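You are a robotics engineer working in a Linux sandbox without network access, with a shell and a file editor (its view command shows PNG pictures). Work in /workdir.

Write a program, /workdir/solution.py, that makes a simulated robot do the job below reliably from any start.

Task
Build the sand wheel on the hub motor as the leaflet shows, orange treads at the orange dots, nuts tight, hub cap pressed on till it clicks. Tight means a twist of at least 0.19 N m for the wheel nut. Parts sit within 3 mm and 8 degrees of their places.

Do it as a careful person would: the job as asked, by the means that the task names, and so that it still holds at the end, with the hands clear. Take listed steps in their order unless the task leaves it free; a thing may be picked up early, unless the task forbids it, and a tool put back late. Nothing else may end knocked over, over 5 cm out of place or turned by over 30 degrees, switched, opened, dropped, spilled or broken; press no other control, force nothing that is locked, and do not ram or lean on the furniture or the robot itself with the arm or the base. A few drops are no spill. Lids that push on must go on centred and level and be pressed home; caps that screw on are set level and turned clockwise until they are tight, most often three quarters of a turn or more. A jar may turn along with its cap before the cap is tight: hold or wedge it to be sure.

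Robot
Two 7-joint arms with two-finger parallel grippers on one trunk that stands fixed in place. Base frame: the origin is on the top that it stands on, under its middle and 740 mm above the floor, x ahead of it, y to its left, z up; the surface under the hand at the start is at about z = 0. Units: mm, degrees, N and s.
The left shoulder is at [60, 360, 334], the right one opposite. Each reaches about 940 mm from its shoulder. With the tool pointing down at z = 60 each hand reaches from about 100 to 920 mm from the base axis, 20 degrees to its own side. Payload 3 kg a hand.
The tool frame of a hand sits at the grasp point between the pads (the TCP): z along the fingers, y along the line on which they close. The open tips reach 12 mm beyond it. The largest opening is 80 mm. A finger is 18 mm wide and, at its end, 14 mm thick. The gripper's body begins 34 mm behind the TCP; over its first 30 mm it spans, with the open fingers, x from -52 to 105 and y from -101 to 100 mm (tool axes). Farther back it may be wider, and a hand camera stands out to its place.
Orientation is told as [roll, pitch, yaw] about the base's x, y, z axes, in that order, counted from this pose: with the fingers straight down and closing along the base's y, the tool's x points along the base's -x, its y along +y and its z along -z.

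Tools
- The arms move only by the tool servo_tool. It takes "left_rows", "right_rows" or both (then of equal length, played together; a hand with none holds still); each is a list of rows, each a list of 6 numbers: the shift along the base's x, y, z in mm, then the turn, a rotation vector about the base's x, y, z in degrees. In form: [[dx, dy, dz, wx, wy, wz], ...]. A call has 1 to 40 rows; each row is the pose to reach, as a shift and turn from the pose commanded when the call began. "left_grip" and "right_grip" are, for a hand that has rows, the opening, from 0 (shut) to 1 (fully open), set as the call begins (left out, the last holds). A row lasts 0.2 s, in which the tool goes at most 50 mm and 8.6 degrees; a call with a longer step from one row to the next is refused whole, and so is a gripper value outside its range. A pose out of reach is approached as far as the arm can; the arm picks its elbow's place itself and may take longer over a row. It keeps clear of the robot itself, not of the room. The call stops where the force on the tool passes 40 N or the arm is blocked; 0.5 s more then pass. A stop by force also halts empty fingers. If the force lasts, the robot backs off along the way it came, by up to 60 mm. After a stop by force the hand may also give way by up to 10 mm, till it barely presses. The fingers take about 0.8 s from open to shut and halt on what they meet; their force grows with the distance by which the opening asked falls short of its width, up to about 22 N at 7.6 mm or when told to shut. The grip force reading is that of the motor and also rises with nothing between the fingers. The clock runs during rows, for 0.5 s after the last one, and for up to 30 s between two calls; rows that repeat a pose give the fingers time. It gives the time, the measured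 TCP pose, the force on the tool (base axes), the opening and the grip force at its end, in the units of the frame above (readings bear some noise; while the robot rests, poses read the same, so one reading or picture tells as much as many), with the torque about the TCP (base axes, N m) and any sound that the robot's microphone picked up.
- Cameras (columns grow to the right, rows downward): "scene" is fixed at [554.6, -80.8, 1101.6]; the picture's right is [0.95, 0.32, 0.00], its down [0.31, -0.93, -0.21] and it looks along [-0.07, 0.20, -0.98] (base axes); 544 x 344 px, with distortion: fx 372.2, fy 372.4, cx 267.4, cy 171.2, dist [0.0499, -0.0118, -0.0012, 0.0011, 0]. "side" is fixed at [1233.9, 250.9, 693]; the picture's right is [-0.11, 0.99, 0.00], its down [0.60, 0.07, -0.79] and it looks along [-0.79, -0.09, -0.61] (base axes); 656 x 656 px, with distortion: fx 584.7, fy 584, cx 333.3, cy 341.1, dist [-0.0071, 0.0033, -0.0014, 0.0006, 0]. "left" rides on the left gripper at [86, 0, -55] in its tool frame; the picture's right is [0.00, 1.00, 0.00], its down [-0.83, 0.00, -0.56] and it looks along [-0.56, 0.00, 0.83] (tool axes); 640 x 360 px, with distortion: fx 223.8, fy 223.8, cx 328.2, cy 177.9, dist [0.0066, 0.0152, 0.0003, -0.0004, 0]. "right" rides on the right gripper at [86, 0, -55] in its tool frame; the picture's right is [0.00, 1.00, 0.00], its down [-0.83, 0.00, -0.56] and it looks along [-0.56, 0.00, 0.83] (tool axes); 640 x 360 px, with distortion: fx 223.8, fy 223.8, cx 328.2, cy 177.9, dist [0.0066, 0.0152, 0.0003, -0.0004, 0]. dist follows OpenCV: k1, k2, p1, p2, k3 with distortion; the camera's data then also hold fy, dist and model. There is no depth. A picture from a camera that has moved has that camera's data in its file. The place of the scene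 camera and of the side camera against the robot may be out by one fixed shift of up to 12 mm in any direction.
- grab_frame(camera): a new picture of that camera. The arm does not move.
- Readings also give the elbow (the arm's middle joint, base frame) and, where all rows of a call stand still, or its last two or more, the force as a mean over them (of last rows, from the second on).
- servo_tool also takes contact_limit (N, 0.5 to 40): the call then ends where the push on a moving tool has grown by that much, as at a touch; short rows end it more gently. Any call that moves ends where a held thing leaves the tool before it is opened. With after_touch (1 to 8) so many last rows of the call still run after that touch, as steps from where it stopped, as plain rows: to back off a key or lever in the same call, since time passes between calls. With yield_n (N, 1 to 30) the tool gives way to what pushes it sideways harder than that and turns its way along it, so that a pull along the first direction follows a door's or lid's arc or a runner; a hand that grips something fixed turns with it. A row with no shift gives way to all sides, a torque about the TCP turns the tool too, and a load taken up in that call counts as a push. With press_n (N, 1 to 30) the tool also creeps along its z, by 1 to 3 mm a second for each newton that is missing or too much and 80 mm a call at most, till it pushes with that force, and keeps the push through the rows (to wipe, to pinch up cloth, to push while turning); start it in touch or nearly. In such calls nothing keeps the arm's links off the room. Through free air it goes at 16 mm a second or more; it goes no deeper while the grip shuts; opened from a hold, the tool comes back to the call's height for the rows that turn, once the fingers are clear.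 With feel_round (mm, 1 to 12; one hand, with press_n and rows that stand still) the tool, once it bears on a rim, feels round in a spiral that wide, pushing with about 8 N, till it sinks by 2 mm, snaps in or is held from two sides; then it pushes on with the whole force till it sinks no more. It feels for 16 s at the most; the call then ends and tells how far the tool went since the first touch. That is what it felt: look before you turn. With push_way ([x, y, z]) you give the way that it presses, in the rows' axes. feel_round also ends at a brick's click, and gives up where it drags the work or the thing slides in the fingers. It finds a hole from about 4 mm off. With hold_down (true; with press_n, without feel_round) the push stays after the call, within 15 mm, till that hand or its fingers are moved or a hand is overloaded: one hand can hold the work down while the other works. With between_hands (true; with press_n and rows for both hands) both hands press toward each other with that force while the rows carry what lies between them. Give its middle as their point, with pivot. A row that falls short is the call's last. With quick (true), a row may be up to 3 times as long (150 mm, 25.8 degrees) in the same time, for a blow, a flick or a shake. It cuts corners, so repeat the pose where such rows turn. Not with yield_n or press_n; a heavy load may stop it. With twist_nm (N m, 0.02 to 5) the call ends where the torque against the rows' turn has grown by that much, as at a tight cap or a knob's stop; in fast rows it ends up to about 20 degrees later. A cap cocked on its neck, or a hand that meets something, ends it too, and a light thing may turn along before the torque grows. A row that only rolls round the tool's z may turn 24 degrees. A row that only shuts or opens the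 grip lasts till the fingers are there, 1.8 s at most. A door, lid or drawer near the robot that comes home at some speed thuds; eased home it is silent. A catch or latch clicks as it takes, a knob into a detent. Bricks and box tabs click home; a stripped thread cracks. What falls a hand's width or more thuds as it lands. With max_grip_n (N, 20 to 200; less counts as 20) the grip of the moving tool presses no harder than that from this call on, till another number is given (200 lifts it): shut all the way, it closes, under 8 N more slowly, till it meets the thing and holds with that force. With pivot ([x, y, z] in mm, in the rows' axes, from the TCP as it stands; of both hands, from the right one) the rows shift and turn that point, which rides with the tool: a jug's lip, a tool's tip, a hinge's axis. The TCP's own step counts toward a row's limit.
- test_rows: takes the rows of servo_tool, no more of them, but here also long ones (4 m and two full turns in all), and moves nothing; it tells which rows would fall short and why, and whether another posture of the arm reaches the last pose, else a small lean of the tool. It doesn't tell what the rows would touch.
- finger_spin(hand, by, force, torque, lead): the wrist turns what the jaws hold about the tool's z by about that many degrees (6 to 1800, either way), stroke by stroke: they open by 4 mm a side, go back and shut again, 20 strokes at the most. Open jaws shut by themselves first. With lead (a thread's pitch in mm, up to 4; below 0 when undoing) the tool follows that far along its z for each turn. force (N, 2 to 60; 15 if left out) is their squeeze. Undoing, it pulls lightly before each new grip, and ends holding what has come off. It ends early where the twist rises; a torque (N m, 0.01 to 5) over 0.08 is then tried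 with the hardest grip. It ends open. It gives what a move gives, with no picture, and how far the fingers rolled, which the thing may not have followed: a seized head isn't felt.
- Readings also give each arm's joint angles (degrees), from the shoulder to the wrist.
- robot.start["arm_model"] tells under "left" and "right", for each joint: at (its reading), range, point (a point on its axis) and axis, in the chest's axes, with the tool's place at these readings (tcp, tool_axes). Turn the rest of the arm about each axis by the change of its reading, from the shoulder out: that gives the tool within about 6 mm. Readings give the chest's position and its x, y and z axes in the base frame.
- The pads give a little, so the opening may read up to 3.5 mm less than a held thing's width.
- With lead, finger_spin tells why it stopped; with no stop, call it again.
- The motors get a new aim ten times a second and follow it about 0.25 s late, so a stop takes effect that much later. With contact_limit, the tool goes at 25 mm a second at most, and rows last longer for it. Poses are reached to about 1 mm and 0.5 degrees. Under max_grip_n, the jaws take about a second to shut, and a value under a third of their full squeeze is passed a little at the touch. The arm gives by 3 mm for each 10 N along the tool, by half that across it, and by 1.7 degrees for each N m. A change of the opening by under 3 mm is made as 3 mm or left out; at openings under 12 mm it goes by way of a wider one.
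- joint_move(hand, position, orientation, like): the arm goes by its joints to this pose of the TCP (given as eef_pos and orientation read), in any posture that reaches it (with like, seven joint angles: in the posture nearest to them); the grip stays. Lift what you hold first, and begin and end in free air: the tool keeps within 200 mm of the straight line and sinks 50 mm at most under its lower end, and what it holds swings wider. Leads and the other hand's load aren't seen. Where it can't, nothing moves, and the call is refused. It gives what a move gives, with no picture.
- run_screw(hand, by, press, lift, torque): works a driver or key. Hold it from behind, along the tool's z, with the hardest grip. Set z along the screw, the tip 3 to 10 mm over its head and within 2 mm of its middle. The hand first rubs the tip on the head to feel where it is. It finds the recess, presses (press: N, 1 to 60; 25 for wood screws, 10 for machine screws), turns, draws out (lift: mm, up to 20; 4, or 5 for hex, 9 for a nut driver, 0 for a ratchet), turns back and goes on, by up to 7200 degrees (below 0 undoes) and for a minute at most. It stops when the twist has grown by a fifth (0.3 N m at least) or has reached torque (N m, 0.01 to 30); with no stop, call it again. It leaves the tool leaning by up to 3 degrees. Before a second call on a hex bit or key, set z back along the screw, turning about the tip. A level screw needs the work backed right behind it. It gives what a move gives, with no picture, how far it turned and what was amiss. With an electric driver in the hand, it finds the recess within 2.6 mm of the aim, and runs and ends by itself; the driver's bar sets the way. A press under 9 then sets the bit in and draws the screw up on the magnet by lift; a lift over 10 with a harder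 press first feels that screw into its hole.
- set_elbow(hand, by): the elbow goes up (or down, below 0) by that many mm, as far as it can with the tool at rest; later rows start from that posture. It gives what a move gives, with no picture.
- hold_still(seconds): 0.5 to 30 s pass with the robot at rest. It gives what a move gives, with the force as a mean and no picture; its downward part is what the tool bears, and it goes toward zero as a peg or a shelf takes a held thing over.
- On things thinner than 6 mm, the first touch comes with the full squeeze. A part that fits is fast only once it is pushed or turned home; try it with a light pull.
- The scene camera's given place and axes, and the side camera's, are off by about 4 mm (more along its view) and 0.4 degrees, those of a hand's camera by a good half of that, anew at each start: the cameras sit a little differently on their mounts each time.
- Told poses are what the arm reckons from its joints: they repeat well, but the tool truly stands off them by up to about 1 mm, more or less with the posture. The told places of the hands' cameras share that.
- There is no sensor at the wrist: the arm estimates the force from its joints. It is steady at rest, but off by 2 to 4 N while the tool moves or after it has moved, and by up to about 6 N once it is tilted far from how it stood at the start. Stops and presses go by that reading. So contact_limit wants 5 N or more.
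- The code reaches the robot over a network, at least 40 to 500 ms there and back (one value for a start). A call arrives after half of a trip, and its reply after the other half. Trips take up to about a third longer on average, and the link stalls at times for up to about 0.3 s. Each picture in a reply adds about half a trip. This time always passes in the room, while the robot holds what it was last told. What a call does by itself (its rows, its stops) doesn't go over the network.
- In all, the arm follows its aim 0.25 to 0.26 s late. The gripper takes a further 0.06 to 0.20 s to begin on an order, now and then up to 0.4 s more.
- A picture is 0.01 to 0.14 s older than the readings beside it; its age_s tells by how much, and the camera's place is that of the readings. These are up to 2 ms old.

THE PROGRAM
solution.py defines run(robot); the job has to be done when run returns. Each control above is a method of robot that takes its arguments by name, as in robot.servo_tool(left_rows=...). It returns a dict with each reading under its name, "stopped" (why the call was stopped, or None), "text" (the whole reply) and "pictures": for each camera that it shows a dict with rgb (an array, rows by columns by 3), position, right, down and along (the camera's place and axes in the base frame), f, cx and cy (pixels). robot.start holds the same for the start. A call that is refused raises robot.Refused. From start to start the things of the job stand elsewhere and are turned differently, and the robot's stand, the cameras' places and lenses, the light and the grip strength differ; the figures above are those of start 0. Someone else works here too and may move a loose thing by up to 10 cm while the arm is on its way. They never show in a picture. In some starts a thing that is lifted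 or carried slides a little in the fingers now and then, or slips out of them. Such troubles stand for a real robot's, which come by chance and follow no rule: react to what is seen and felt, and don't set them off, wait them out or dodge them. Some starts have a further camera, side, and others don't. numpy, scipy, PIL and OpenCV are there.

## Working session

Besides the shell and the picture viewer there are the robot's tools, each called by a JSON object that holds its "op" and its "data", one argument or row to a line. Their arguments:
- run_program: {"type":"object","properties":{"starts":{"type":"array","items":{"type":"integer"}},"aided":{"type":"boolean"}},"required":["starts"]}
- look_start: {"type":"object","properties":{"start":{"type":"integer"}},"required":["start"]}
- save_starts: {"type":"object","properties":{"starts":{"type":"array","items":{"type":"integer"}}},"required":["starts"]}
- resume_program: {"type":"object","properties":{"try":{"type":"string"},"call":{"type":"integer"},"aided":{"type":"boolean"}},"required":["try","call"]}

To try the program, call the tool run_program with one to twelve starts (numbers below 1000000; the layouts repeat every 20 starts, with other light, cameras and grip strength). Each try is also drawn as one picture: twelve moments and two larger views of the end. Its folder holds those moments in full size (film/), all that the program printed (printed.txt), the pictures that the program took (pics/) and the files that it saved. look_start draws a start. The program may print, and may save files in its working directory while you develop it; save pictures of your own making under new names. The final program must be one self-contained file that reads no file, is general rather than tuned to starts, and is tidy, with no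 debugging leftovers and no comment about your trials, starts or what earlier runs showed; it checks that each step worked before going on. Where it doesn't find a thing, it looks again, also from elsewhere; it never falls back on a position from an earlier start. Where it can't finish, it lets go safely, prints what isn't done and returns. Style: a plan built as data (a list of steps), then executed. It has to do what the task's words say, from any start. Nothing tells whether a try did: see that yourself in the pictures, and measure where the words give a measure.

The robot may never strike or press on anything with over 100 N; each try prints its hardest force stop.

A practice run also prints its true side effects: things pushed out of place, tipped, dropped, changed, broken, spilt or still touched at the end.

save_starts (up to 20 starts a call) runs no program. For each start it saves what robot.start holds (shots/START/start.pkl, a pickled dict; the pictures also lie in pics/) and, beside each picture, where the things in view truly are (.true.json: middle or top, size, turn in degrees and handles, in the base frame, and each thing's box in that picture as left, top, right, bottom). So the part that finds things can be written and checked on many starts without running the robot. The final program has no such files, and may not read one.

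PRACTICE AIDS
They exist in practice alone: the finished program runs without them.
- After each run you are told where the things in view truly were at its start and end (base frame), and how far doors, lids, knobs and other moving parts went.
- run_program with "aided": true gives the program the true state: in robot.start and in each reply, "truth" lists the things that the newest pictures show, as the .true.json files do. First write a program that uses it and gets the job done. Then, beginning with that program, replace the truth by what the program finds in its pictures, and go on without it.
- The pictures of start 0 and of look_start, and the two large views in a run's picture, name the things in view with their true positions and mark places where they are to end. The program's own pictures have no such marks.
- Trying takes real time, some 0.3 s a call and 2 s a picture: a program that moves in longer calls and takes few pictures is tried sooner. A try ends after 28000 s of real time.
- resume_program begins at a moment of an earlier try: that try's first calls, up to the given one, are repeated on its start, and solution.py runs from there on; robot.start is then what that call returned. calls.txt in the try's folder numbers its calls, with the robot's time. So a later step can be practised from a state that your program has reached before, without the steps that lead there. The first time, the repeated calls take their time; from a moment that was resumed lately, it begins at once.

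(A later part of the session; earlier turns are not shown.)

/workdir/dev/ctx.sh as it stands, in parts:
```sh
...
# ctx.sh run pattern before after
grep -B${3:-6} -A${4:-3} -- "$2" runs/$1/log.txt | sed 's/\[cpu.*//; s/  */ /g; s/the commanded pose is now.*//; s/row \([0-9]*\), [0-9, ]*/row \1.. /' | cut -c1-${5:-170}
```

{"op": "run_program", "data": {
  "starts": [83,87,94,97,99,84,91,85,88,96,98,89],
  "aided": true
}}

```text
start 83: the program ran to its end; ended at 3698 s after 1587 calls; force stops 0; side effects: none; picture: runs/031_start83/film.png
truly, at the start (base frame, mm): slotted rim middle [712.0, -38.0, 25.0], turned -160.0 degrees; orange tread middle [687.0, 89.0, 41.0], turned 90.0 degrees; black tread middle [770.0, 89.0, 41.0], turned 90.0 degrees; black tread middle [556.0, 39.0, 40.0], turned -177.0 degrees; orange tread middle [599.0, 212.0, 29.0], turned 114.0 degrees; black tread middle [866.0, 189.0, 15.0], turned 99.0 degrees; black tread middle [655.0, 225.0, 14.0], turned -124.0 degrees; orange tread middle [213.0, 89.0, 41.0], turned 90.0 degrees; black tread middle [322.0, 43.0, 40.0], turned 19.0 degrees; black tread middle [130.0, 89.0, 41.0], turned 90.0 degrees; outer rim middle [188.0, -38.0, 23.0], turned 165.0 degrees; wheel nut middle [302.0, 181.0, 23.0], turned -135.0 degrees; wheel nut middle [277.0, 128.0, 23.0], turned 157.0 degrees; wheel nut middle [218.0, 252.0, 12.0], turned 61.0 degrees; hub cap middle [138.0, 247.0, 12.0], turned -103.0 degrees; wheel leaflet middle [432.0, -275.0, 133.0], turned 172.0 degrees
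truly, at the end (base frame, mm): slotted rim middle [449.0, 11.0, 71.0], turned -61.0 degrees; orange tread middle [450.0, 85.0, 86.0], turned 89.0 degrees; black tread middle [473.0, -60.0, 86.0], turned -70.0 degrees; black tread middle [422.0, -58.0, 86.0], turned -111.0 degrees; orange tread middle [384.0, -25.0, 86.0], turned -151.0 degrees; black tread middle [403.0, 68.0, 86.0], turned 129.0 degrees; black tread middle [377.0, 25.0, 86.0], turned 169.0 degrees; orange tread middle [512.0, -27.0, 86.0], turned -31.0 degrees; black tread middle [498.0, 66.0, 86.0], turned 50.0 degrees; black tread middle [523.0, 22.0, 86.0], turned 9.0 degrees; outer rim middle [449.0, 11.0, 121.0], turned 60.0 degrees; wheel nut middle [487.0, -12.0, 133.0], turned 139.0 degrees; wheel nut middle [449.0, 54.0, 133.0], turned 25.0 degrees; wheel nut middle [411.0, -11.0, 133.0], turned 2.0 degrees; hub cap middle [449.0, 11.0, 139.0], turned 91.0 degrees; wheel leaflet middle [432.0, -275.0, 133.0], turned 172.0 degrees
done 28/28 troubles 9 cpu 192 real 9389 MB 227

start 87: the program ran to its end; ended at 1920 s after 822 calls; force stops 0; side effects: none; picture: runs/031_start87/film.png
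truly, at the start (base frame, mm): slotted rim middle [712.0, -38.0, 25.0], turned -160.0 degrees; orange tread middle [687.0, 89.0, 41.0], turned 90.0 degrees; black tread middle [770.0, 89.0, 41.0], turned 90.0 degrees; black tread middle [537.0, 98.0, 25.0], turned -168.0 degrees; orange tread middle [479.0, 234.0, 14.0], turned -95.0 degrees; black tread middle [734.0, 242.0, 14.0], turned 15.0 degrees; black tread middle [682.0, 246.0, 14.0], turned 134.0 degrees; orange tread middle [213.0, 89.0, 41.0], turned 90.0 degrees; black tread middle [296.0, 89.0, 41.0], turned 90.0 degrees; black tread middle [130.0, 89.0, 41.0], turned 90.0 degrees; outer rim middle [188.0, -38.0, 23.0], turned 165.0 degrees; wheel nut middle [315.0, 152.0, 23.0], turned 180.0 degrees; wheel nut middle [260.0, 134.0, 23.0], turned 166.0 degrees; wheel nut middle [221.0, 209.0, 12.0], turned -51.0 degrees; hub cap middle [73.0, 232.0, 12.0], turned -172.0 degrees; wheel leaflet middle [464.0, -259.0, 133.0], turned -175.0 degrees
truly, at the end (base frame, mm): slotted rim middle [450.0, 11.0, 71.0], turned -61.0 degrees; orange tread middle [386.0, -26.0, 86.0], turned -150.0 degrees; black tread middle [475.0, -59.0, 86.0], turned -69.0 degrees; black tread middle [498.0, 67.0, 86.0], turned 51.0 degrees; orange tread middle [451.0, 85.0, 86.0], turned 90.0 degrees; black tread middle [377.0, 24.0, 86.0], turned 170.0 degrees; black tread middle [403.0, 68.0, 86.0], turned 130.0 degrees; orange tread middle [514.0, -27.0, 86.0], turned -30.0 degrees; black tread middle [424.0, -59.0, 86.0], turned -110.0 degrees; black tread middle [524.0, 23.0, 86.0], turned 10.0 degrees; outer rim middle [450.0, 10.0, 121.0], turned 60.0 degrees; wheel nut middle [488.0, -12.0, 133.0], turned -68.0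 degrees; wheel nut middle [450.0, 54.0, 133.0], turned 71.0 degrees; wheel nut middle [412.0, -12.0, 133.0], turned -2.0 degrees; hub cap middle [450.0, 10.0, 139.0], turned -127.0 degrees; wheel leaflet middle [464.0, -259.0, 133.0], turned -175.0 degrees
done 28/28 troubles 2 cpu 194 real 4235 MB 227

start 94: the program ran to its end; ended at 2166 s after 944 calls; force stops 0; side effects: none; picture: runs/031_start94/film.png
truly, at the start (base frame, mm): slotted rim middle [712.0, -38.0, 25.0], turned -160.0 degrees; orange tread middle [687.0, 90.0, 41.0], turned 90.0 degrees; black tread middle [770.0, 90.0, 41.0], turned 90.0 degrees; black tread middle [559.0, 70.0, 40.0], turned -80.0 degrees; orange tread middle [542.0, 129.0, 25.0], turned 173.0 degrees; black tread middle [757.0, 214.0, 20.0], turned 127.0 degrees; black tread middle [635.0, 125.0, 25.0], turned -170.0 degrees; orange tread middle [213.0, 89.0, 41.0], turned 90.0 degrees; black tread middle [357.0, 75.0, 25.0], turned 10.0 degrees; black tread middle [130.0, 89.0, 41.0], turned 90.0 degrees; outer rim middle [188.0, -38.0, 23.0], turned 165.0 degrees; wheel nut middle [315.0, 152.0, 23.0], turned -180.0 degrees; wheel nut middle [292.0, 236.0, 12.0], turned 91.0 degrees; wheel nut middle [213.0, 208.0, 12.0], turned 174.0 degrees; hub cap middle [33.0, 172.0, 12.0], turned -164.0 degrees; wheel leaflet middle [468.0, -276.0, 133.0], turned 171.0 degrees
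truly, at the end (base frame, mm): slotted rim middle [450.0, 10.0, 71.0], turned 60.0 degrees; orange tread middle [450.0, 84.0, 86.0], turned 90.0 degrees; black tread middle [523.0, 22.0, 86.0], turned 10.0 degrees; black tread middle [498.0, 67.0, 86.0], turned 50.0 degrees; orange tread middle [386.0, -27.0, 86.0], turned -150.0 degrees; black tread middle [425.0, -60.0, 86.0], turned -110.0 degrees; black tread middle [476.0, -60.0, 86.0], turned -71.0 degrees; orange tread middle [514.0, -28.0, 86.0], turned -30.0 degrees; black tread middle [377.0, 22.0, 86.0], turned 170.0 degrees; black tread middle [403.0, 66.0, 86.0], turned 130.0 degrees; outer rim middle [450.0, 10.0, 121.0], turned 60.0 degrees; wheel nut middle [488.0, -12.0, 133.0], turned 138.0 degrees; wheel nut middle [450.0, 54.0, 133.0], turned -100.0 degrees; wheel nut middle [412.0, -12.0, 133.0], turned 95.0 degrees; hub cap middle [450.0, 10.0, 139.0], turned -22.0 degrees; wheel leaflet middle [468.0, -276.0, 133.0], turned 171.0 degrees
done 28/28 troubles 3 cpu 185 real 4936 MB 228

start 97: the program ran to its end; ended at 1827 s after 693 calls; force stops 0; side effects: none; picture: runs/031_start97/film.png
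truly, at the start (base frame, mm): slotted rim middle [712.0, -38.0, 25.0], turned -160.0 degrees; orange tread middle [687.0, 89.0, 41.0], turned 90.0 degrees; black tread middle [770.0, 89.0, 41.0], turned 90.0 degrees; black tread middle [556.0, 65.0, 40.0], turned 137.0 degrees; orange tread middle [601.0, 230.0, 14.0], turned 71.0 degrees; black tread middle [799.0, 187.0, 40.0], turned 103.0 degrees; black tread middle [663.0, 211.0, 29.0], turned 69.0 degrees; orange tread middle [213.0, 89.0, 41.0], turned 90.0 degrees; black tread middle [296.0, 89.0, 41.0], turned 90.0 degrees; black tread middle [130.0, 89.0, 41.0], turned 90.0 degrees; outer rim middle [188.0, -38.0, 23.0], turned 165.0 degrees; wheel nut middle [318.0, 178.0, 23.0], turned -150.0 degrees; wheel nut middle [273.0, 216.0, 12.0], turned -81.0 degrees; wheel nut middle [166.0, 250.0, 12.0], turned 51.0 degrees; hub cap middle [80.0, 235.0, 12.0], turned 89.0 degrees; wheel leaflet middle [435.0, -274.0, 133.0], turned 178.0 degrees
truly, at the end (base frame, mm): slotted rim middle [451.0, 11.0, 71.0], turned -61.0 degrees; orange tread middle [386.0, -26.0, 86.0], turned -151.0 degrees; black tread middle [475.0, -59.0, 86.0], turned -70.0 degrees; black tread middle [378.0, 24.0, 86.0], turned 171.0 degrees; orange tread middle [451.0, 85.0, 86.0], turned 90.0 degrees; black tread middle [524.0, 22.0, 86.0], turned 10.0 degrees; black tread middle [424.0, -59.0, 86.0], turned -110.0 degrees; orange tread middle [515.0, -27.0, 86.0], turned -31.0 degrees; black tread middle [499.0, 67.0, 86.0], turned 49.0 degrees; black tread middle [404.0, 68.0, 86.0], turned 130.0 degrees; outer rim middle [451.0, 10.0, 121.0], turned 60.0 degrees; wheel nut middle [488.0, -12.0, 133.0], turned 32.0 degrees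; wheel nut middle [450.0, 54.0, 133.0], turned 160.0 degrees; wheel nut middle [412.0, -12.0, 133.0], turned 19.0 degrees; hub cap middle [451.0, 10.0, 139.0], turned 156.0 degrees; wheel leaflet middle [435.0, -274.0, 133.0], turned 178.0 degrees
done 28/28 troubles 1 cpu 186 real 3973 MB 241

start 99: the program ran to its end; ended at 1652 s after 803 calls; force stops 0; side effects: none; picture: runs/031_start99/film.png
truly, at the start (base frame, mm): slotted rim middle [712.0, -38.0, 25.0], turned -160.0 degrees; orange tread middle [687.0, 89.0, 41.0], turned 90.0 degrees; black tread middle [772.0, 138.0, 32.0], turned 157.0 degrees; black tread middle [604.0, 89.0, 41.0], turned 90.0 degrees; orange tread middle [589.0, 277.0, 14.0], turned 24.0 degrees; black tread middle [782.0, 237.0, 24.0], turned -140.0 degrees; black tread middle [660.0, 253.0, 14.0], turned -18.0 degrees; orange tread middle [213.0, 89.0, 41.0], turned 90.0 degrees; black tread middle [296.0, 89.0, 41.0], turned 90.0 degrees; black tread middle [130.0, 89.0, 41.0], turned 90.0 degrees; outer rim middle [188.0, -38.0, 23.0], turned 165.0 degrees; wheel nut middle [275.0, 224.0, 12.0], turned -23.0 degrees; wheel nut middle [255.0, 152.0, 23.0], turned 180.0 degrees; wheel nut middle [184.0, 230.0, 13.0], turned 14.0 degrees; hub cap middle [83.0, 235.0, 12.0], turned 159.0 degrees; wheel leaflet middle [422.0, -280.0, 133.0], turned 176.0 degrees
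truly, at the end (base frame, mm): slotted rim middle [450.0, 10.0, 71.0], turned 60.0 degrees; orange tread middle [514.0, -27.0, 86.0], turned -30.0 degrees; black tread middle [425.0, -59.0, 86.0], turned -110.0 degrees; black tread middle [523.0, 23.0, 86.0], turned 10.0 degrees; orange tread middle [386.0, -27.0, 86.0], turned -150.0 degrees; black tread middle [475.0, -60.0, 86.0], turned -69.0 degrees; black tread middle [377.0, 23.0, 86.0], turned 170.0 degrees; orange tread middle [450.0, 85.0, 86.0], turned 90.0 degrees; black tread middle [497.0, 67.0, 86.0], turned 50.0 degrees; black tread middle [402.0, 67.0, 86.0], turned 130.0 degrees; outer rim middle [450.0, 10.0, 121.0], turned 61.0 degrees; wheel nut middle [488.0, -11.0, 133.0], turned -74.0 degrees; wheel nut middle [449.0, 55.0, 133.0], turned 139.0 degrees; wheel nut middle [184.0, 230.0, 13.0], turned 14.0 degrees; hub cap middle [301.0, 245.0, 12.0], turned 136.0 degrees; wheel leaflet middle [422.0, -280.0, 133.0], turned 176.0 degrees
done 20/28 troubles 13 cpu 226 real 3205 MB 228

start 84: the program ran to its end; ended at 1956 s after 802 calls; force stops 0; side effects: none; picture: runs/031_start84/film.png
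truly, at the start (base frame, mm): slotted rim middle [712.0, -38.0, 25.0], turned -160.0 degrees; orange tread middle [687.0, 89.0, 41.0], turned 90.0 degrees; black tread middle [770.0, 89.0, 41.0], turned 90.0 degrees; black tread middle [554.0, 89.0, 40.0], turned 32.0 degrees; orange tread middle [532.0, 233.0, 29.0], turned -49.0 degrees; black tread middle [789.0, 215.0, 16.0], turned 89.0 degrees; black tread middle [707.0, 297.0, 14.0], turned 91.0 degrees; orange tread middle [213.0, 89.0, 41.0], turned 90.0 degrees; black tread middle [296.0, 89.0, 41.0], turned 90.0 degrees; black tread middle [130.0, 89.0, 41.0], turned 90.0 degrees; outer rim middle [188.0, -38.0, 23.0], turned 165.0 degrees; wheel nut middle [298.0, 181.0, 23.0], turned -148.0 degrees; wheel nut middle [230.0, 239.0, 12.0], turned 90.0 degrees; wheel nut middle [186.0, 179.0, 23.0], turned -78.0 degrees; hub cap middle [128.0, 208.0, 12.0], turned 86.0 degrees; wheel leaflet middle [466.0, -267.0, 133.0], turned 179.0 degrees
truly, at the end (base frame, mm): slotted rim middle [450.0, 10.0, 71.0], turned 59.0 degrees; orange tread middle [451.0, 84.0, 86.0], turned 89.0 degrees; black tread middle [403.0, 68.0, 86.0], turned 129.0 degrees; black tread middle [423.0, -59.0, 86.0], turned -110.0 degrees; orange tread middle [513.0, -28.0, 86.0], turned -30.0 degrees; black tread middle [474.0, -60.0, 86.0], turned -70.0 degrees; black tread middle [377.0, 24.0, 86.0], turned 170.0 degrees; orange tread middle [386.0, -26.0, 86.0], turned -150.0 degrees; black tread middle [523.0, 22.0, 86.0], turned 9.0 degrees; black tread middle [498.0, 67.0, 86.0], turned 49.0 degrees; outer rim middle [450.0, 10.0, 121.0], turned 180.0 degrees; wheel nut middle [450.0, 54.0, 133.0], turned 122.0 degrees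; wheel nut middle [488.0, -12.0, 133.0], turned -113.0 degrees; wheel nut middle [412.0, -12.0, 133.0], turned -111.0 degrees; hub cap middle [450.0, 10.0, 140.0], turned 90.0 degrees; wheel leaflet middle [466.0, -267.0, 133.0], turned 179.0 degrees
done 28/28 troubles 4 cpu 211 real 4210 MB 229

start 91: the program ran to its end; ended at 1871 s after 744 calls; force stops 0; side effects: none; picture: runs/031_start91/film.png
truly, at the start (base frame, mm): slotted rim middle [762.0, -38.0, 25.0], turned -160.0 degrees; orange tread middle [737.0, 89.0, 41.0], turned 90.0 degrees; black tread middle [820.0, 89.0, 41.0], turned 90.0 degrees; black tread middle [589.0, 74.0, 26.0], turned 132.0 degrees; orange tread middle [609.0, 247.0, 29.0], turned -58.0 degrees; black tread middle [820.0, 155.0, 41.0], turned 90.0 degrees; black tread middle [737.0, 155.0, 41.0], turned 90.0 degrees; orange tread middle [263.0, 89.0, 41.0], turned 90.0 degrees; black tread middle [346.0, 89.0, 41.0], turned 90.0 degrees; black tread middle [180.0, 89.0, 41.0], turned 90.0 degrees; outer rim middle [238.0, -38.0, 23.0], turned 165.0 degrees; wheel nut middle [361.0, 186.0, 23.0], turned -51.0 degrees; wheel nut middle [307.0, 168.0, 23.0], turned -101.0 degrees; wheel nut middle [228.0, 238.0, 12.0], turned 154.0 degrees; hub cap middle [127.0, 165.0, 14.0], turned -35.0 degrees; wheel leaflet middle [541.0, -270.0, 133.0], turned -179.0 degrees
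truly, at the end (base frame, mm): slotted rim middle [500.0, 10.0, 71.0], turned 179.0 degrees; orange tread middle [436.0, -26.0, 86.0], turned -151.0 degrees; black tread middle [574.0, 22.0, 86.0], turned 9.0 degrees; black tread middle [549.0, 66.0, 86.0], turned 50.0 degrees; orange tread middle [502.0, 84.0, 86.0], turned 89.0 degrees; black tread middle [524.0, -60.0, 86.0], turned -70.0 degrees; black tread middle [474.0, -59.0, 86.0], turned -110.0 degrees; orange tread middle [564.0, -28.0, 86.0], turned -31.0 degrees; black tread middle [454.0, 68.0, 86.0], turned 130.0 degrees; black tread middle [428.0, 24.0, 86.0], turned 169.0 degrees; outer rim middle [501.0, 10.0, 121.0], turned -60.0 degrees; wheel nut middle [462.0, -12.0, 133.0], turned -113.0 degrees; wheel nut middle [538.0, -12.0, 133.0], turned 69.0 degrees; wheel nut middle [500.0, 54.0, 133.0], turned -38.0 degrees; hub cap middle [501.0, 9.0, 140.0], turned -26.0 degrees; wheel leaflet middle [541.0, -270.0, 133.0], turned -179.0 degrees
done 28/28 troubles 0 cpu 184 real 4010 MB 212

start 85: the program ran to its end; ended at 2123 s after 772 calls; force stops 0; side effects: none; picture: runs/031_start85/film.png
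truly, at the start (base frame, mm): slotted rim middle [763.0, -98.0, 25.0], turned -5.0 degrees; orange tread middle [682.0, 132.0, 32.0], turned -94.0 degrees; black tread middle [770.0, 89.0, 41.0], turned 90.0 degrees; black tread middle [604.0, 89.0, 41.0], turned 90.0 degrees; orange tread middle [538.0, 246.0, 29.0], turned -116.0 degrees; black tread middle [765.0, 209.0, 29.0], turned 90.0 degrees; black tread middle [618.0, 247.0, 14.0], turned 96.0 degrees; orange tread middle [213.0, 89.0, 41.0], turned 90.0 degrees; black tread middle [296.0, 89.0, 41.0], turned 90.0 degrees; black tread middle [130.0, 89.0, 41.0], turned 90.0 degrees; outer rim middle [188.0, -38.0, 23.0], turned 165.0 degrees; wheel nut middle [315.0, 152.0, 23.0], turned 180.0 degrees; wheel nut middle [253.0, 248.0, 12.0], turned -115.0 degrees; wheel nut middle [202.0, 182.0, 23.0], turned -46.0 degrees; hub cap middle [43.0, 138.0, 12.0], turned -143.0 degrees; wheel leaflet middle [437.0, -252.0, 133.0], turned 180.0 degrees
truly, at the end (base frame, mm): slotted rim middle [450.0, 10.0, 71.0], turned -60.0 degrees; orange tread middle [386.0, -28.0, 86.0], turned -150.0 degrees; black tread middle [402.0, 66.0, 86.0], turned 130.0 degrees; black tread middle [523.0, 23.0, 86.0], turned 12.0 degrees; orange tread middle [515.0, -27.0, 86.0], turned -30.0 degrees; black tread middle [498.0, 66.0, 86.0], turned 50.0 degrees; black tread middle [476.0, -60.0, 86.0], turned -70.0 degrees; orange tread middle [450.0, 84.0, 86.0], turned 90.0 degrees; black tread middle [377.0, 22.0, 86.0], turned 171.0 degrees; black tread middle [425.0, -60.0, 86.0], turned -110.0 degrees; outer rim middle [450.0, 10.0, 121.0], turned 60.0 degrees; wheel nut middle [488.0, -12.0, 133.0], turned 144.0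 degrees; wheel nut middle [450.0, 54.0, 133.0], turned 156.0 degrees; wheel nut middle [412.0, -12.0, 133.0], turned 73.0 degrees; hub cap middle [450.0, 10.0, 139.0], turned -122.0 degrees; wheel leaflet middle [437.0, -252.0, 133.0], turned 180.0 degrees
done 28/28 troubles 0 cpu 193 real 4780 MB 226

start 88: the program ran to its end; ended at 1686 s after 770 calls; force stops 0; side effects: none; picture: runs/031_start88/film.png
truly, at the start (base frame, mm): slotted rim middle [739.0, -32.0, 25.0], turned 179.0 degrees; orange tread middle [687.0, 90.0, 41.0], turned 90.0 degrees; black tread middle [770.0, 90.0, 41.0], turned 90.0 degrees; black tread middle [570.0, 50.0, 40.0], turned -118.0 degrees; orange tread middle [621.0, 224.0, 18.0], turned -104.0 degrees; black tread middle [740.0, 208.0, 16.0], turned -12.0 degrees; black tread middle [660.0, 200.0, 33.0], turned -40.0 degrees; orange tread middle [213.0, 89.0, 41.0], turned 90.0 degrees; black tread middle [296.0, 89.0, 41.0], turned 90.0 degrees; black tread middle [130.0, 89.0, 41.0], turned 90.0 degrees; outer rim middle [199.0, -38.0, 23.0], turned -6.0 degrees; wheel nut middle [312.0, 235.0, 12.0], turned -27.0 degrees; wheel nut middle [239.0, 159.0, 23.0], turned -24.0 degrees; wheel nut middle [212.0, 206.0, 12.0], turned -21.0 degrees; hub cap middle [147.0, 204.0, 14.0], turned 61.0 degrees; wheel leaflet middle [540.0, -268.0, 133.0], turned -178.0 degrees
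truly, at the end (base frame, mm): slotted rim middle [450.0, 11.0, 71.0], turned -61.0 degrees; orange tread middle [385.0, -26.0, 86.0], turned -151.0 degrees; black tread middle [474.0, -59.0, 86.0], turned -70.0 degrees; black tread middle [403.0, 68.0, 86.0], turned 129.0 degrees; orange tread middle [451.0, 85.0, 86.0], turned 89.0 degrees; black tread middle [377.0, 24.0, 86.0], turned 170.0 degrees; black tread middle [423.0, -59.0, 86.0], turned -111.0 degrees; orange tread middle [513.0, -27.0, 86.0], turned -31.0 degrees; black tread middle [522.0, 23.0, 86.0], turned 9.0 degrees; black tread middle [498.0, 67.0, 86.0], turned 49.0 degrees; outer rim middle [449.0, 10.0, 121.0], turned 60.0 degrees; wheel nut middle [449.0, 54.0, 133.0], turned 128.0 degrees; wheel nut middle [411.0, -12.0, 133.0], turned -33.0 degrees; wheel nut middle [488.0, -12.0, 133.0], turned -102.0 degrees; hub cap middle [449.0, 10.0, 140.0], turned 56.0 degrees; wheel leaflet middle [540.0, -268.0, 133.0], turned -178.0 degrees
done 28/28 troubles 6 cpu 178 real 3887 MB 229

start 96: the program ran to its end; ended at 1894 s after 839 calls; force stops 0; side effects: none; picture: runs/031_start96/film.png
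truly, at the start (base frame, mm): slotted rim middle [762.0, -38.0, 25.0], turned -160.0 degrees; orange tread middle [740.0, 131.0, 34.0], turned -92.0 degrees; black tread middle [820.0, 90.0, 41.0], turned 90.0 degrees; black tread middle [654.0, 90.0, 41.0], turned 90.0 degrees; orange tread middle [680.0, 254.0, 14.0], turned -150.0 degrees; black tread middle [800.0, 248.0, 14.0], turned -100.0 degrees; black tread middle [738.0, 190.0, 23.0], turned -133.0 degrees; orange tread middle [263.0, 89.0, 41.0], turned 90.0 degrees; black tread middle [346.0, 89.0, 41.0], turned 90.0 degrees; black tread middle [180.0, 89.0, 41.0], turned 90.0 degrees; outer rim middle [238.0, -38.0, 23.0], turned 165.0 degrees; wheel nut middle [349.0, 163.0, 23.0], turned 172.0 degrees; wheel nut middle [318.0, 238.0, 12.0], turned 11.0 degrees; wheel nut middle [270.0, 223.0, 12.0], turned -65.0 degrees; hub cap middle [169.0, 212.0, 12.0], turned -172.0 degrees; wheel leaflet middle [501.0, -264.0, 133.0], turned 177.0 degrees
truly, at the end (base frame, mm): slotted rim middle [500.0, 10.0, 71.0], turned -61.0 degrees; orange tread middle [563.0, -28.0, 86.0], turned -31.0 degrees; black tread middle [548.0, 66.0, 86.0], turned 50.0 degrees; black tread middle [473.0, -59.0, 86.0], turned -111.0 degrees; orange tread middle [501.0, 84.0, 86.0], turned 89.0 degrees; black tread middle [453.0, 68.0, 86.0], turned 130.0 degrees; black tread middle [427.0, 25.0, 86.0], turned 170.0 degrees; orange tread middle [435.0, -25.0, 86.0], turned -151.0 degrees; black tread middle [523.0, -60.0, 86.0], turned -71.0 degrees; black tread middle [573.0, 22.0, 86.0], turned 9.0 degrees; outer rim middle [499.0, 10.0, 121.0], turned -60.0 degrees; wheel nut middle [461.0, -12.0, 133.0], turned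 -174.0 degrees; wheel nut middle [538.0, -12.0, 133.0], turned -107.0 degrees; wheel nut middle [500.0, 54.0, 133.0], turned -173.0 degrees; hub cap middle [499.0, 10.0, 139.0], turned -173.0 degrees; wheel leaflet middle [501.0, -264.0, 133.0], turned 177.0 degrees
done 28/28 troubles 2 cpu 176 real 4271 MB 221

start 98: the program ran to its end; ended at 1894 s after 979 calls; force stops 0; side effects: none; picture: runs/031_start98/film.png
truly, at the start (base frame, mm): slotted rim middle [712.0, -38.0, 25.0], turned -160.0 degrees; orange tread middle [687.0, 90.0, 41.0], turned 90.0 degrees; black tread middle [770.0, 90.0, 41.0], turned 90.0 degrees; black tread middle [568.0, 47.0, 40.0], turned 90.0 degrees; orange tread middle [506.0, 151.0, 40.0], turned 110.0 degrees; black tread middle [716.0, 170.0, 31.0], turned -118.0 degrees; black tread middle [623.0, 218.0, 14.0], turned -131.0 degrees; orange tread middle [213.0, 89.0, 41.0], turned 90.0 degrees; black tread middle [352.0, 69.0, 25.0], turned 21.0 degrees; black tread middle [130.0, 89.0, 41.0], turned 90.0 degrees; outer rim middle [188.0, -38.0, 23.0], turned 165.0 degrees; wheel nut middle [315.0, 152.0, 23.0], turned -180.0 degrees; wheel nut middle [299.0, 250.0, 12.0], turned -136.0 degrees; wheel nut middle [157.0, 203.0, 12.0], turned 11.0 degrees; hub cap middle [85.0, 203.0, 14.0], turned -48.0 degrees; wheel leaflet middle [414.0, -287.0, 133.0], turned -180.0 degrees
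truly, at the end (base frame, mm): slotted rim middle [453.0, 13.0, 71.0], turned -177.0 degrees; orange tread middle [391.0, -27.0, 86.0], turned -147.0 degrees; black tread middle [403.0, 67.0, 86.0], turned 132.0 degrees; black tread middle [380.0, 22.0, 86.0], turned 172.0 degrees; orange tread middle [450.0, 87.0, 86.0], turned 93.0 degrees; black tread middle [526.0, 29.0, 86.0], turned 13.0 degrees; black tread middle [498.0, 72.0, 86.0], turned 52.0 degrees; orange tread middle [519.0, -22.0, 86.0], turned -28.0 degrees; black tread middle [482.0, -56.0, 86.0], turned -68.0 degrees; black tread middle [431.0, -58.0, 86.0], turned -107.0 degrees; outer rim middle [454.0, 12.0, 121.0], turned -178.0 degrees; wheel nut middle [452.0, 57.0, 133.0], turned 81.0 degrees; wheel nut middle [416.0, -11.0, 133.0], turned 137.0 degrees; wheel nut middle [493.0, -8.0, 139.0], turned -138.0 degrees; hub cap middle [84.0, 203.0, 14.0], turned -48.0 degrees; wheel leaflet middle [414.0, -287.0, 133.0], turned -180.0 degrees
done 20/28 troubles 12 cpu 236 real 3862 MB 226

start 89: the program ran to its end; ended at 2678 s after 1041 calls; force stops 0; side effects: none; picture: runs/031_start89/film.png
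truly, at the start (base frame, mm): slotted rim middle [731.0, -40.0, 25.0], turned -93.0 degrees; orange tread middle [685.0, 88.0, 41.0], turned 90.0 degrees; black tread middle [770.0, 89.0, 41.0], turned 93.0 degrees; black tread middle [558.0, 57.0, 40.0], turned 49.0 degrees; orange tread middle [575.0, 204.0, 16.0], turned -58.0 degrees; black tread middle [729.0, 115.0, 31.0], turned 58.0 degrees; black tread middle [736.0, 239.0, 14.0], turned -176.0 degrees; orange tread middle [213.0, 89.0, 41.0], turned 90.0 degrees; black tread middle [296.0, 89.0, 41.0], turned 90.0 degrees; black tread middle [130.0, 89.0, 41.0], turned 90.0 degrees; outer rim middle [188.0, -38.0, 23.0], turned 165.0 degrees; wheel nut middle [315.0, 152.0, 23.0], turned 180.0 degrees; wheel nut middle [277.0, 220.0, 12.0], turned -68.0 degrees; wheel nut middle [218.0, 211.0, 12.0], turned 70.0 degrees; hub cap middle [42.0, 161.0, 12.0], turned 150.0 degrees; wheel leaflet middle [426.0, -277.0, 133.0], turned 177.0 degrees
truly, at the end (base frame, mm): slotted rim middle [450.0, 10.0, 71.0], turned 59.0 degrees; orange tread middle [452.0, 84.0, 86.0], turned 90.0 degrees; black tread middle [423.0, -59.0, 86.0], turned -112.0 degrees; black tread middle [378.0, 25.0, 86.0], turned 170.0 degrees; orange tread middle [514.0, -28.0, 86.0], turned -31.0 degrees; black tread middle [404.0, 68.0, 86.0], turned 130.0 degrees; black tread middle [499.0, 66.0, 86.0], turned 49.0 degrees; orange tread middle [385.0, -25.0, 86.0], turned -151.0 degrees; black tread middle [474.0, -60.0, 86.0], turned -72.0 degrees; black tread middle [524.0, 21.0, 86.0], turned 8.0 degrees; outer rim middle [450.0, 10.0, 121.0], turned 60.0 degrees; wheel nut middle [451.0, 54.0, 133.0], turned 32.0 degrees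; wheel nut middle [412.0, -12.0, 133.0], turned -37.0 degrees; wheel nut middle [488.0, -12.0, 133.0], turned -26.0 degrees; hub cap middle [450.0, 10.0, 139.0], turned 118.0 degrees; wheel leaflet middle [426.0, -277.0, 133.0], turned 177.0 degrees
done 28/28 troubles 5 cpu 203 real 6241 MB 227
```

```bash
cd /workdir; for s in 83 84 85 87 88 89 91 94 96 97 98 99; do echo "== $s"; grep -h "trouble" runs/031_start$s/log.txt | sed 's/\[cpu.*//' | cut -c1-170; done
```

```text
== 83
 357   633   trouble: the hands found no way to pass the black tread on 
 747  2071   trouble: the nut is not tight 
 834  2240   trouble: the nut is not tight 
 976  2514   trouble: the nut is not tight 
1098  2749   trouble: the nut is not tight 
1185  2920   trouble: the nut is not tight 
1272  3090   trouble: the nut is not tight 
1359  3258   trouble: the nut is not tight 
1446  3427   trouble: the nut is not tight 
== 84
 295   544   trouble: the black tread slipped out of the left hand at [770. 215. 115.] 
 322   594   trouble: the hands found no way to pass the black tread on 
 370   685   trouble: the hands found no way to pass the black tread on 
 388   713   trouble: the hands found no way to pass the black tread on 
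== 85
== 87
 351   578   trouble: the hands found no way to pass the black tread on 
 788  1864   trouble: the right hand did not get to [ 71. 200.  73.]: stopped in row 13 (right hand): the arm was blocked (arm near the robot's body); the commanded pose 
== 88
 162   262   trouble: no hand could take the orange tread at [625. 227.  20.] 
 166   268   trouble: the orange tread at [627. 220.  18.] is not as it was seen before 
 169   274   trouble: the orange tread at [623. 219.  19.] is not as it was seen before 
 178   286   trouble: the hands found no way to pass the orange tread on 
 192   318   trouble: the orange tread at [516. 256.  17.] is not as it was seen before 
 385   615   trouble: the hands found no way to pass the black tread on 
== 89
 171   330   trouble: the hands found no way to pass the orange tread on 
 340   668   trouble: the black tread at [726. 113.  26.] is not as it was seen before 
 396   757   trouble: the hands found no way to pass the black tread on 
 727  2043   trouble: the nut is not tight 
 905  2408   trouble: the nut is not tight 
== 91
== 94
 176   296   trouble: no hand could take the orange tread at [537. 128.  29.] 
 397   655   trouble: the hands found no way to pass the black tread on 
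 738  1806   trouble: the nut is not tight 
== 96
 332   571   trouble: the hands found no way to pass the black tread on 
 694  1634   trouble: the nut is not tight 
== 97
 208   403   trouble: the black tread slipped out of the left hand at [769.  85.  96.] 
== 98
 164   261   trouble: the orange tread slipped out of the right hand at [213.  86.  95.] 
 392   618   trouble: the hands found no way to pass the black tread on 
 600  1363   trouble: the wheel nut at [157. 203.  12.] is not as it was seen before 
 648  1415   trouble: the wheel nut slipped out of the right hand at [389. 119. 171.] 
 716  1515   trouble: not in place: wheel nut at [486. -14. 139.] 
 758  1572   trouble: not in place: wheel nut at [486. -14. 139.] 
 766  1588   trouble: the wheel nut slipped out of the left hand at [486. -13. 188.] 
 792  1626   trouble: the wheel nut slipped out of the left hand at [489. -10. 189.] 
 848  1704   trouble: not in place: wheel nut at [491.  -9. 139.] 
 885  1755   trouble: not in place: wheel nut at [491. -13. 143.] 
 940  1832   trouble: not in place: wheel nut at [492.  -8. 139.] 
 977  1886   trouble: not in place: wheel nut at [493.  -8. 139.] 
== 99
 316   510   trouble: the hands found no way to pass the black tread on 
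 361   600   trouble: the hands found no way to pass the black tread on 
 420   686   trouble: the hands found no way to pass the black tread on 
 639  1381   trouble: no hand could take the wheel nut at [183. 231.  13.] 
 657  1409   trouble: no hand could take the wheel nut at [183. 231.  13.] 
 675  1438   trouble: no hand could take the wheel nut at [183. 231.  13.] 
 693  1469   trouble: no hand could take the wheel nut at [183. 231.  13.] 
 711  1500   trouble: no hand could take the wheel nut at [183. 231.  13.] 
 729  1530   trouble: no hand could take the wheel nut at [183. 231.  13.] 
 747  1561   trouble: no hand could take the wheel nut at [183. 231.  13.] 
 765  1589   trouble: no hand could take the wheel nut at [183. 231.  13.] 
 783  1615   trouble: no hand could take the wheel nut at [183. 231.  13.] 
 801  1646   trouble: no hand could take the wheel nut at [183. 231.  13.] 
```

```bash
cd /workdir; for s in 83 84 85 87 88 89 91 94 96 97; do echo "== $s"; grep -h "twists\|control" runs/031_start$s/log.txt | cut -c12-170; done
```

```text
== 83
   twists [-0.01, 0.11, 0.14, 0.1, 0.1, 0.12, 0.09, 0.03, 0.05, 0.08, 0.15, 0.15, 0.16, 0.01, 0.14, 0.12, 0.01, 0.05, 0.02, 0.02]
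   twists [0.14, 0.14, 0.15, 0.18, 0.03, 0.18, 0.06, 0.0, 0.1, 0.21, 0.13, 0.11, 0.17, 0.17, 0.04, 0.19, 0.15, 0.21, 0.19, 0.18]
   twists [0.2, 0.18, 0.26, 0.03, 0.25, 0.18, 0.24]
   control [-0.02, 0.01, 0.01, 0.0, 0.03]
   twists [0.13, 0.03, 0.22, 0.19, 0.06, 0.14, 0.1, 0.15, 0.16, 0.26, 0.13, 0.16, 0.1, 0.09, 0.07, 0.2, 0.18, 0.21, 0.12, 0.14]
   twists [0.24, 0.23, 0.23, 0.16, 0.15, 0.22, 0.31]
   twists [0.13, 0.11, 0.15, 0.14, 0.14, 0.13, 0.16, 0.14, 0.09, 0.15, 0.03, 0.1, 0.1, 0.06, 0.01, 0.12, 0.07, 0.17, 0.1, 0.06]
   twists [0.11, 0.13, 0.08, 0.12, -0.06, 0.1, 0.08, 0.05, 0.01, 0.02, 0.05, 0.0, -0.04, 0.1, 0.09, 0.03, 0.03, 0.06, 0.02, -0.03]
   twists [0.02, 0.13, 0.05, -0.14, 0.18, 0.03, 0.1, 0.07, -0.03, -0.01, 0.08, 0.12, -0.01, 0.14, 0.17, 0.05, 0.06, 0.06, 0.15, 0.06]
   twists [0.2, 0.18, 0.08, 0.2, 0.15, 0.21, 0.09, 0.13, 0.13, 0.19, 0.04, 0.21, 0.15, 0.19, 0.03, 0.19, 0.12, 0.26, 0.16, 0.13]
   twists [0.16, 0.17, 0.08, 0.18, 0.17, 0.08, 0.13, 0.0, 0.13, 0.12, 0.19, 0.07, 0.08, 0.14, 0.2, 0.13, 0.21, 0.12, 0.11, 0.19]
   twists [0.1, 0.19, 0.13, 0.2, 0.19, 0.21, 0.21, 0.09, 0.2, 0.1, 0.16, 0.14, 0.12, 0.04, 0.09, 0.26, 0.21, 0.21, 0.3]
== 84
   twists [0.23, 0.25, 0.25, 0.24, 0.2, 0.26, 0.2]
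   control [0.0, 0.0, -0.02, 0.01, -0.07]
   twists [0.33, 0.31, 0.34, 0.29, 0.15, 0.25, 0.19]
   twists [0.24, 0.22, 0.24, 0.29, 0.29, 0.12, 0.17]
== 85
   twists [0.07, 0.14, 0.07, 0.32, 0.19, 0.28, 0.13]
   control [0.0, 0.01, -0.01, 0.02, 0.01]
   twists [0.31, 0.28, 0.31, 0.27, 0.13, 0.24, 0.09]
   twists [0.23, 0.32, 0.4, 0.22, 0.26, 0.2, 0.28]
== 87
   twists [0.37, 0.4, 0.28, 0.45, 0.27, 0.47, 0.38]
   control [0.01, 0.0, -0.01, -0.02, -0.02]
   twists [0.09, 0.37, 0.4, 0.24, 0.4, 0.47, 0.48]
   twists [0.27, 0.51, 0.27, 0.43, 0.44, 0.37, 0.26]
== 88
   twists [0.15, 0.29, 0.22, 0.18, 0.13, 0.26, 0.13, 0.32]
   control [0.01, -0.01, 0.1, -0.04, 0.0]
   twists [0.14, 0.14, 0.05, 0.19, 0.25, 0.23, 0.3]
   twists [0.35, 0.31, 0.31, 0.33, 0.34, 0.28, 0.31]
== 89
   twists [-0.01, 0.26, 0.13, 0.16, 0.2, 0.09, 0.2, 0.14, 0.14, 0.19, 0.1, 0.17, 0.1, 0.16, 0.06, 0.16, 0.27, 0.21, 0.15, 0.15]
   twists [0.17, 0.22, 0.23, 0.15, 0.09, 0.23, 0.1, 0.25, 0.22, 0.15, 0.1, 0.14, 0.22, 0.17, 0.27, 0.29]
   control [0.02, 0.0, 0.0, 0.02, 0.01]
   twists [0.14, 0.17, 0.11, 0.16, 0.01, 0.15, 0.12, 0.07, 0.04, 0.2, 0.12, 0.01, 0.16, 0.16, 0.11, 0.13, 0.18, 0.16, 0.21, 0.17]
   twists [0.06, 0.11, 0.22, 0.17, 0.18, 0.2, 0.15, 0.14, 0.22, 0.16, 0.22, 0.12, 0.24]
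   twists [0.16, 0.23, 0.2, 0.24, 0.21, 0.2, 0.17]
== 91
   twists [0.38, 0.36, 0.23, 0.16, 0.31, 0.3, 0.21]
   control [0.12, 0.01, 0.0, 0.0, 0.0]
   twists [0.18, 0.37, 0.32, 0.26, 0.33, 0.23, 0.3]
   twists [0.14, 0.36, 0.18, 0.15, 0.27, 0.19, 0.29]
== 94
   twists [0.1, 0.02, 0.08, 0.35, 0.14, 0.05, 0.19, 0.09, 0.23, 0.2, 0.18, 0.2, -0.13, 0.3, 0.19, 0.07, 0.16, 0.22, 0.24, 0.18]
   twists [0.15, 0.27, -0.02, 0.04, 0.15, 0.36, 0.2, 0.35]
   control [-0.22, 0.03, -0.01, 0.0, -0.01]
   twists [0.15, 0.2, 0.2, 0.16, 0.18, 0.26, 0.14, 0.24]
   twists [0.07, 0.1, 0.05, 0.09, 0.07, 0.17, 0.1, 0.17, 0.24, 0.31]
== 96
   twists [0.06, 0.2, 0.22, 0.2, 0.14, 0.22, 0.24]
   control [-0.02, 0.02, -0.01, -0.13, -0.01]
   twists [0.18, 0.13, 0.12, 0.12, 0.27, 0.13, 0.01, 0.1, 0.24, 0.22, 0.04, 0.22, 0.14, 0.22, 0.16, 0.12, 0.18, 0.19, 0.08, 0.25]
   twists [0.25, 0.18, 0.15, 0.14, 0.25, 0.32, 0.38]
   twists [0.03, 0.27, 0.27, 0.1, 0.08, 0.09, 0.22, 0.1, 0.09, -0.26, 0.05, 0.02, 0.22, 0.1, 0.19, 0.38, 0.24]
== 97
   twists [0.26, 0.17, 0.26, 0.22, 0.29, 0.35, 0.3]
   control [0.02, -0.04, -0.02, 0.02, -0.01]
   twists [0.15, 0.33, 0.42, 0.36, 0.41, 0.25, 0.34]
   twists [0.19, 0.34, 0.3, 0.25, 0.15, 0.16, 0.26]
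```

```bash
cd /workdir; cat dev/nuts.py; python3 dev/nuts.py 031_start83 031_start89 031_start94 031_start87 2>&1 | cut -c1-400 | head -60; grep -n "finger_spin" runs/031_start83/log.txt | cut -c1-200
```

```text
import pickle,sys,numpy as np
for r in sys.argv[1:]:
    d=pickle.load(open(f'runs/{r}/dbg.pkl','rb')); print(r)
    seq={}
    for n,m in sorted(d['meta'].items()):
        for t in m['truth'] or []:
            if t['name'] in('wheel nut','outer rim','hub cap') and t['centre'][2]>110:
                k=(t['name'],tuple(np.round(np.array(t['centre'][:2])/25).astype(int)))
                v=(t['centre'][2],t.get('yaw'))
                if not seq.get(k) or seq[k][-1][1:]!=v: seq.setdefault(k,[]).append((n,*v))
    for k,v in seq.items():
        if len(v)>2 or k[0]!='wheel nut': print('  ',k[0],' '.join(f'{n}:{z}/{y}' for n,z,y in v[-9:]))
print(t)
031_start83
   outer rim 447:173.0/60.0 450:153.0/60.0 455:122.0/60.0 505:121.0/60.0
   wheel nut 469:170.0/171.0 647:133.0/154.0 750:133.0/146.0 837:133.0/141.0 892:133.0/139.0
   wheel nut 472:150.0/171.0 478:139.0/172.0 489:137.0/114.0 497:135.0/53.0 505:133.0/155.0 518:133.0/154.0
   wheel nut 544:139.0/94.0 555:137.0/32.0 563:135.0/-28.0 571:133.0/49.0 579:133.0/46.0 587:133.0/45.0 979:133.0/27.0 1014:133.0/24.0 1188:133.0/25.0
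   wheel nut 655:133.0/23.0 663:133.0/21.0 1014:133.0/22.0 1101:133.0/18.0 1188:133.0/15.0 1275:133.0/12.0 1362:133.0/9.0 1449:133.0/6.0 1532:133.0/2.0
   hub cap 1543:213.0/26.0 1558:214.0/26.0
   hub cap 1564:175.0/91.0 1567:154.0/91.0 1573:140.0/91.0 1585:139.0/91.0
031_start89
   outer rim 462:174.0/60.0 465:154.0/60.0 471:122.0/60.0 521:121.0/60.0
   wheel nut 485:171.0/117.0 488:150.0/117.0 494:139.0/116.0 505:137.0/55.0 513:135.0/-6.0 521:133.0/90.0 529:133.0/76.0 730:133.0/37.0 821:133.0/32.0
   wheel nut 541:151.0/19.0 547:139.0/18.0 558:137.0/-39.0 566:135.0/-100.0 574:133.0/-25.0 582:133.0/-26.0 643:133.0/-25.0 908:133.0/-33.0 967:133.0/-37.0
   wheel nut 591:171.0/14.0 594:151.0/14.0 600:139.0/14.0 611:137.0/-46.0 619:135.0/-106.0 627:133.0/-11.0 635:133.0/-21.0 643:133.0/-23.0 1002:133.0/-26.0
   hub cap 1011:174.0/117.0 1014:154.0/117.0 1027:140.0/118.0 1039:139.0/118.0
031_start94
   outer rim 479:173.0/60.0 482:153.0/60.0 488:122.0/60.0 540:121.0/60.0
   wheel nut 507:151.0/180.0 513:139.0/180.0 524:137.0/120.0 532:135.0/60.0 540:133.0/154.0 548:133.0/152.0 577:133.0/153.0 741:133.0/141.0 800:133.0/138.0
   wheel nut 557:171.0/-24.0 560:150.0/-24.0 566:139.0/-24.0 577:137.0/-83.0 585:135.0/-144.0 593:133.0/-82.0 601:133.0/-83.0 839:133.0/-100.0
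   wheel nut 619:139.0/143.0 630:137.0/81.0 638:135.0/22.0 646:133.0/102.0 654:133.0/101.0 886:133.0/95.0
   hub cap 899:215.0/1.0 915:214.0/1.0
   hub cap 921:174.0/-29.0 924:153.0/-29.0 930:140.0/-22.0 942:139.0/-22.0
031_start87
   outer rim 485:172.0/60.0 488:152.0/60.0 494:122.0/60.0 544:121.0/60.0
   wheel nut 511:150.0/-23.0 517:139.0/-23.0 528:137.0/-84.0 536:135.0/-145.0 544:133.0/-48.0 552:133.0/-53.0 576:133.0/-52.0 719:133.0/-68.0
   wheel nut 570:151.0/165.0 576:139.0/165.0 587:137.0/105.0 595:135.0/46.0 603:133.0/118.0 611:133.0/116.0 640:133.0/117.0 719:133.0/116.0 754:133.0/71.0
   wheel nut 623:150.0/66.0 629:139.0/66.0 640:137.0/6.0 648:135.0/-55.0 656:133.0/29.0 664:133.0/27.0 791:133.0/-2.0
   hub cap 800:175.0/-127.0 803:154.0/-127.0 808:140.0/-127.0 820:139.0/-127.0
{'name': 'hub motor', 'centre': [450.0, 10.0, 71.0], 'size': [130.0, 130.0, 120.0], 'yaw': 180.0, 'tilt': 0, 'foot_top_z': [11.0, 131.0]}
197: 485   902    finger_spin 780.0 None
199: 493   964    finger_spin 780.0 None
201: 501  1025    STOP finger_spin the twist at the wrist rose to the torque asked for
202: 501  1025    finger_spin 656.0 the twist at the wrist rose to the torque asked for
204: 509  1096    finger_spin 731.0 None
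210: 522  1132    STOP finger_spin the twist at the wrist rose to the torque asked for
211: 522  1132    finger_spin 41.0 the twist at the wrist rose to the torque asked for
225: 551  1226    finger_spin 780.0 None
227: 559  1287    finger_spin 780.0 None
229: 567  1360    finger_spin 780.0 None
231: 575  1432    finger_spin 498.0 None
233: 583  1468    STOP finger_spin the twist at the wrist rose to the torque asked for
234: 583  1468    finger_spin 165.0 the twist at the wrist rose to the torque asked for
252: 619  1576    finger_spin 780.0 None
254: 627  1637    finger_spin 780.0 None
256: 635  1696    STOP finger_spin the twist at the wrist rose to the torque asked for
257: 635  1696    finger_spin 631.0 the twist at the wrist rose to the torque asked for
259: 643  1768    finger_spin 780.0 None
261: 651  1838    finger_spin 681.0 None
263: 659  1900    STOP finger_spin the twist at the wrist rose to the torque asked for
264: 659  1900    finger_spin 388.0 the twist at the wrist rose to the torque asked for
```

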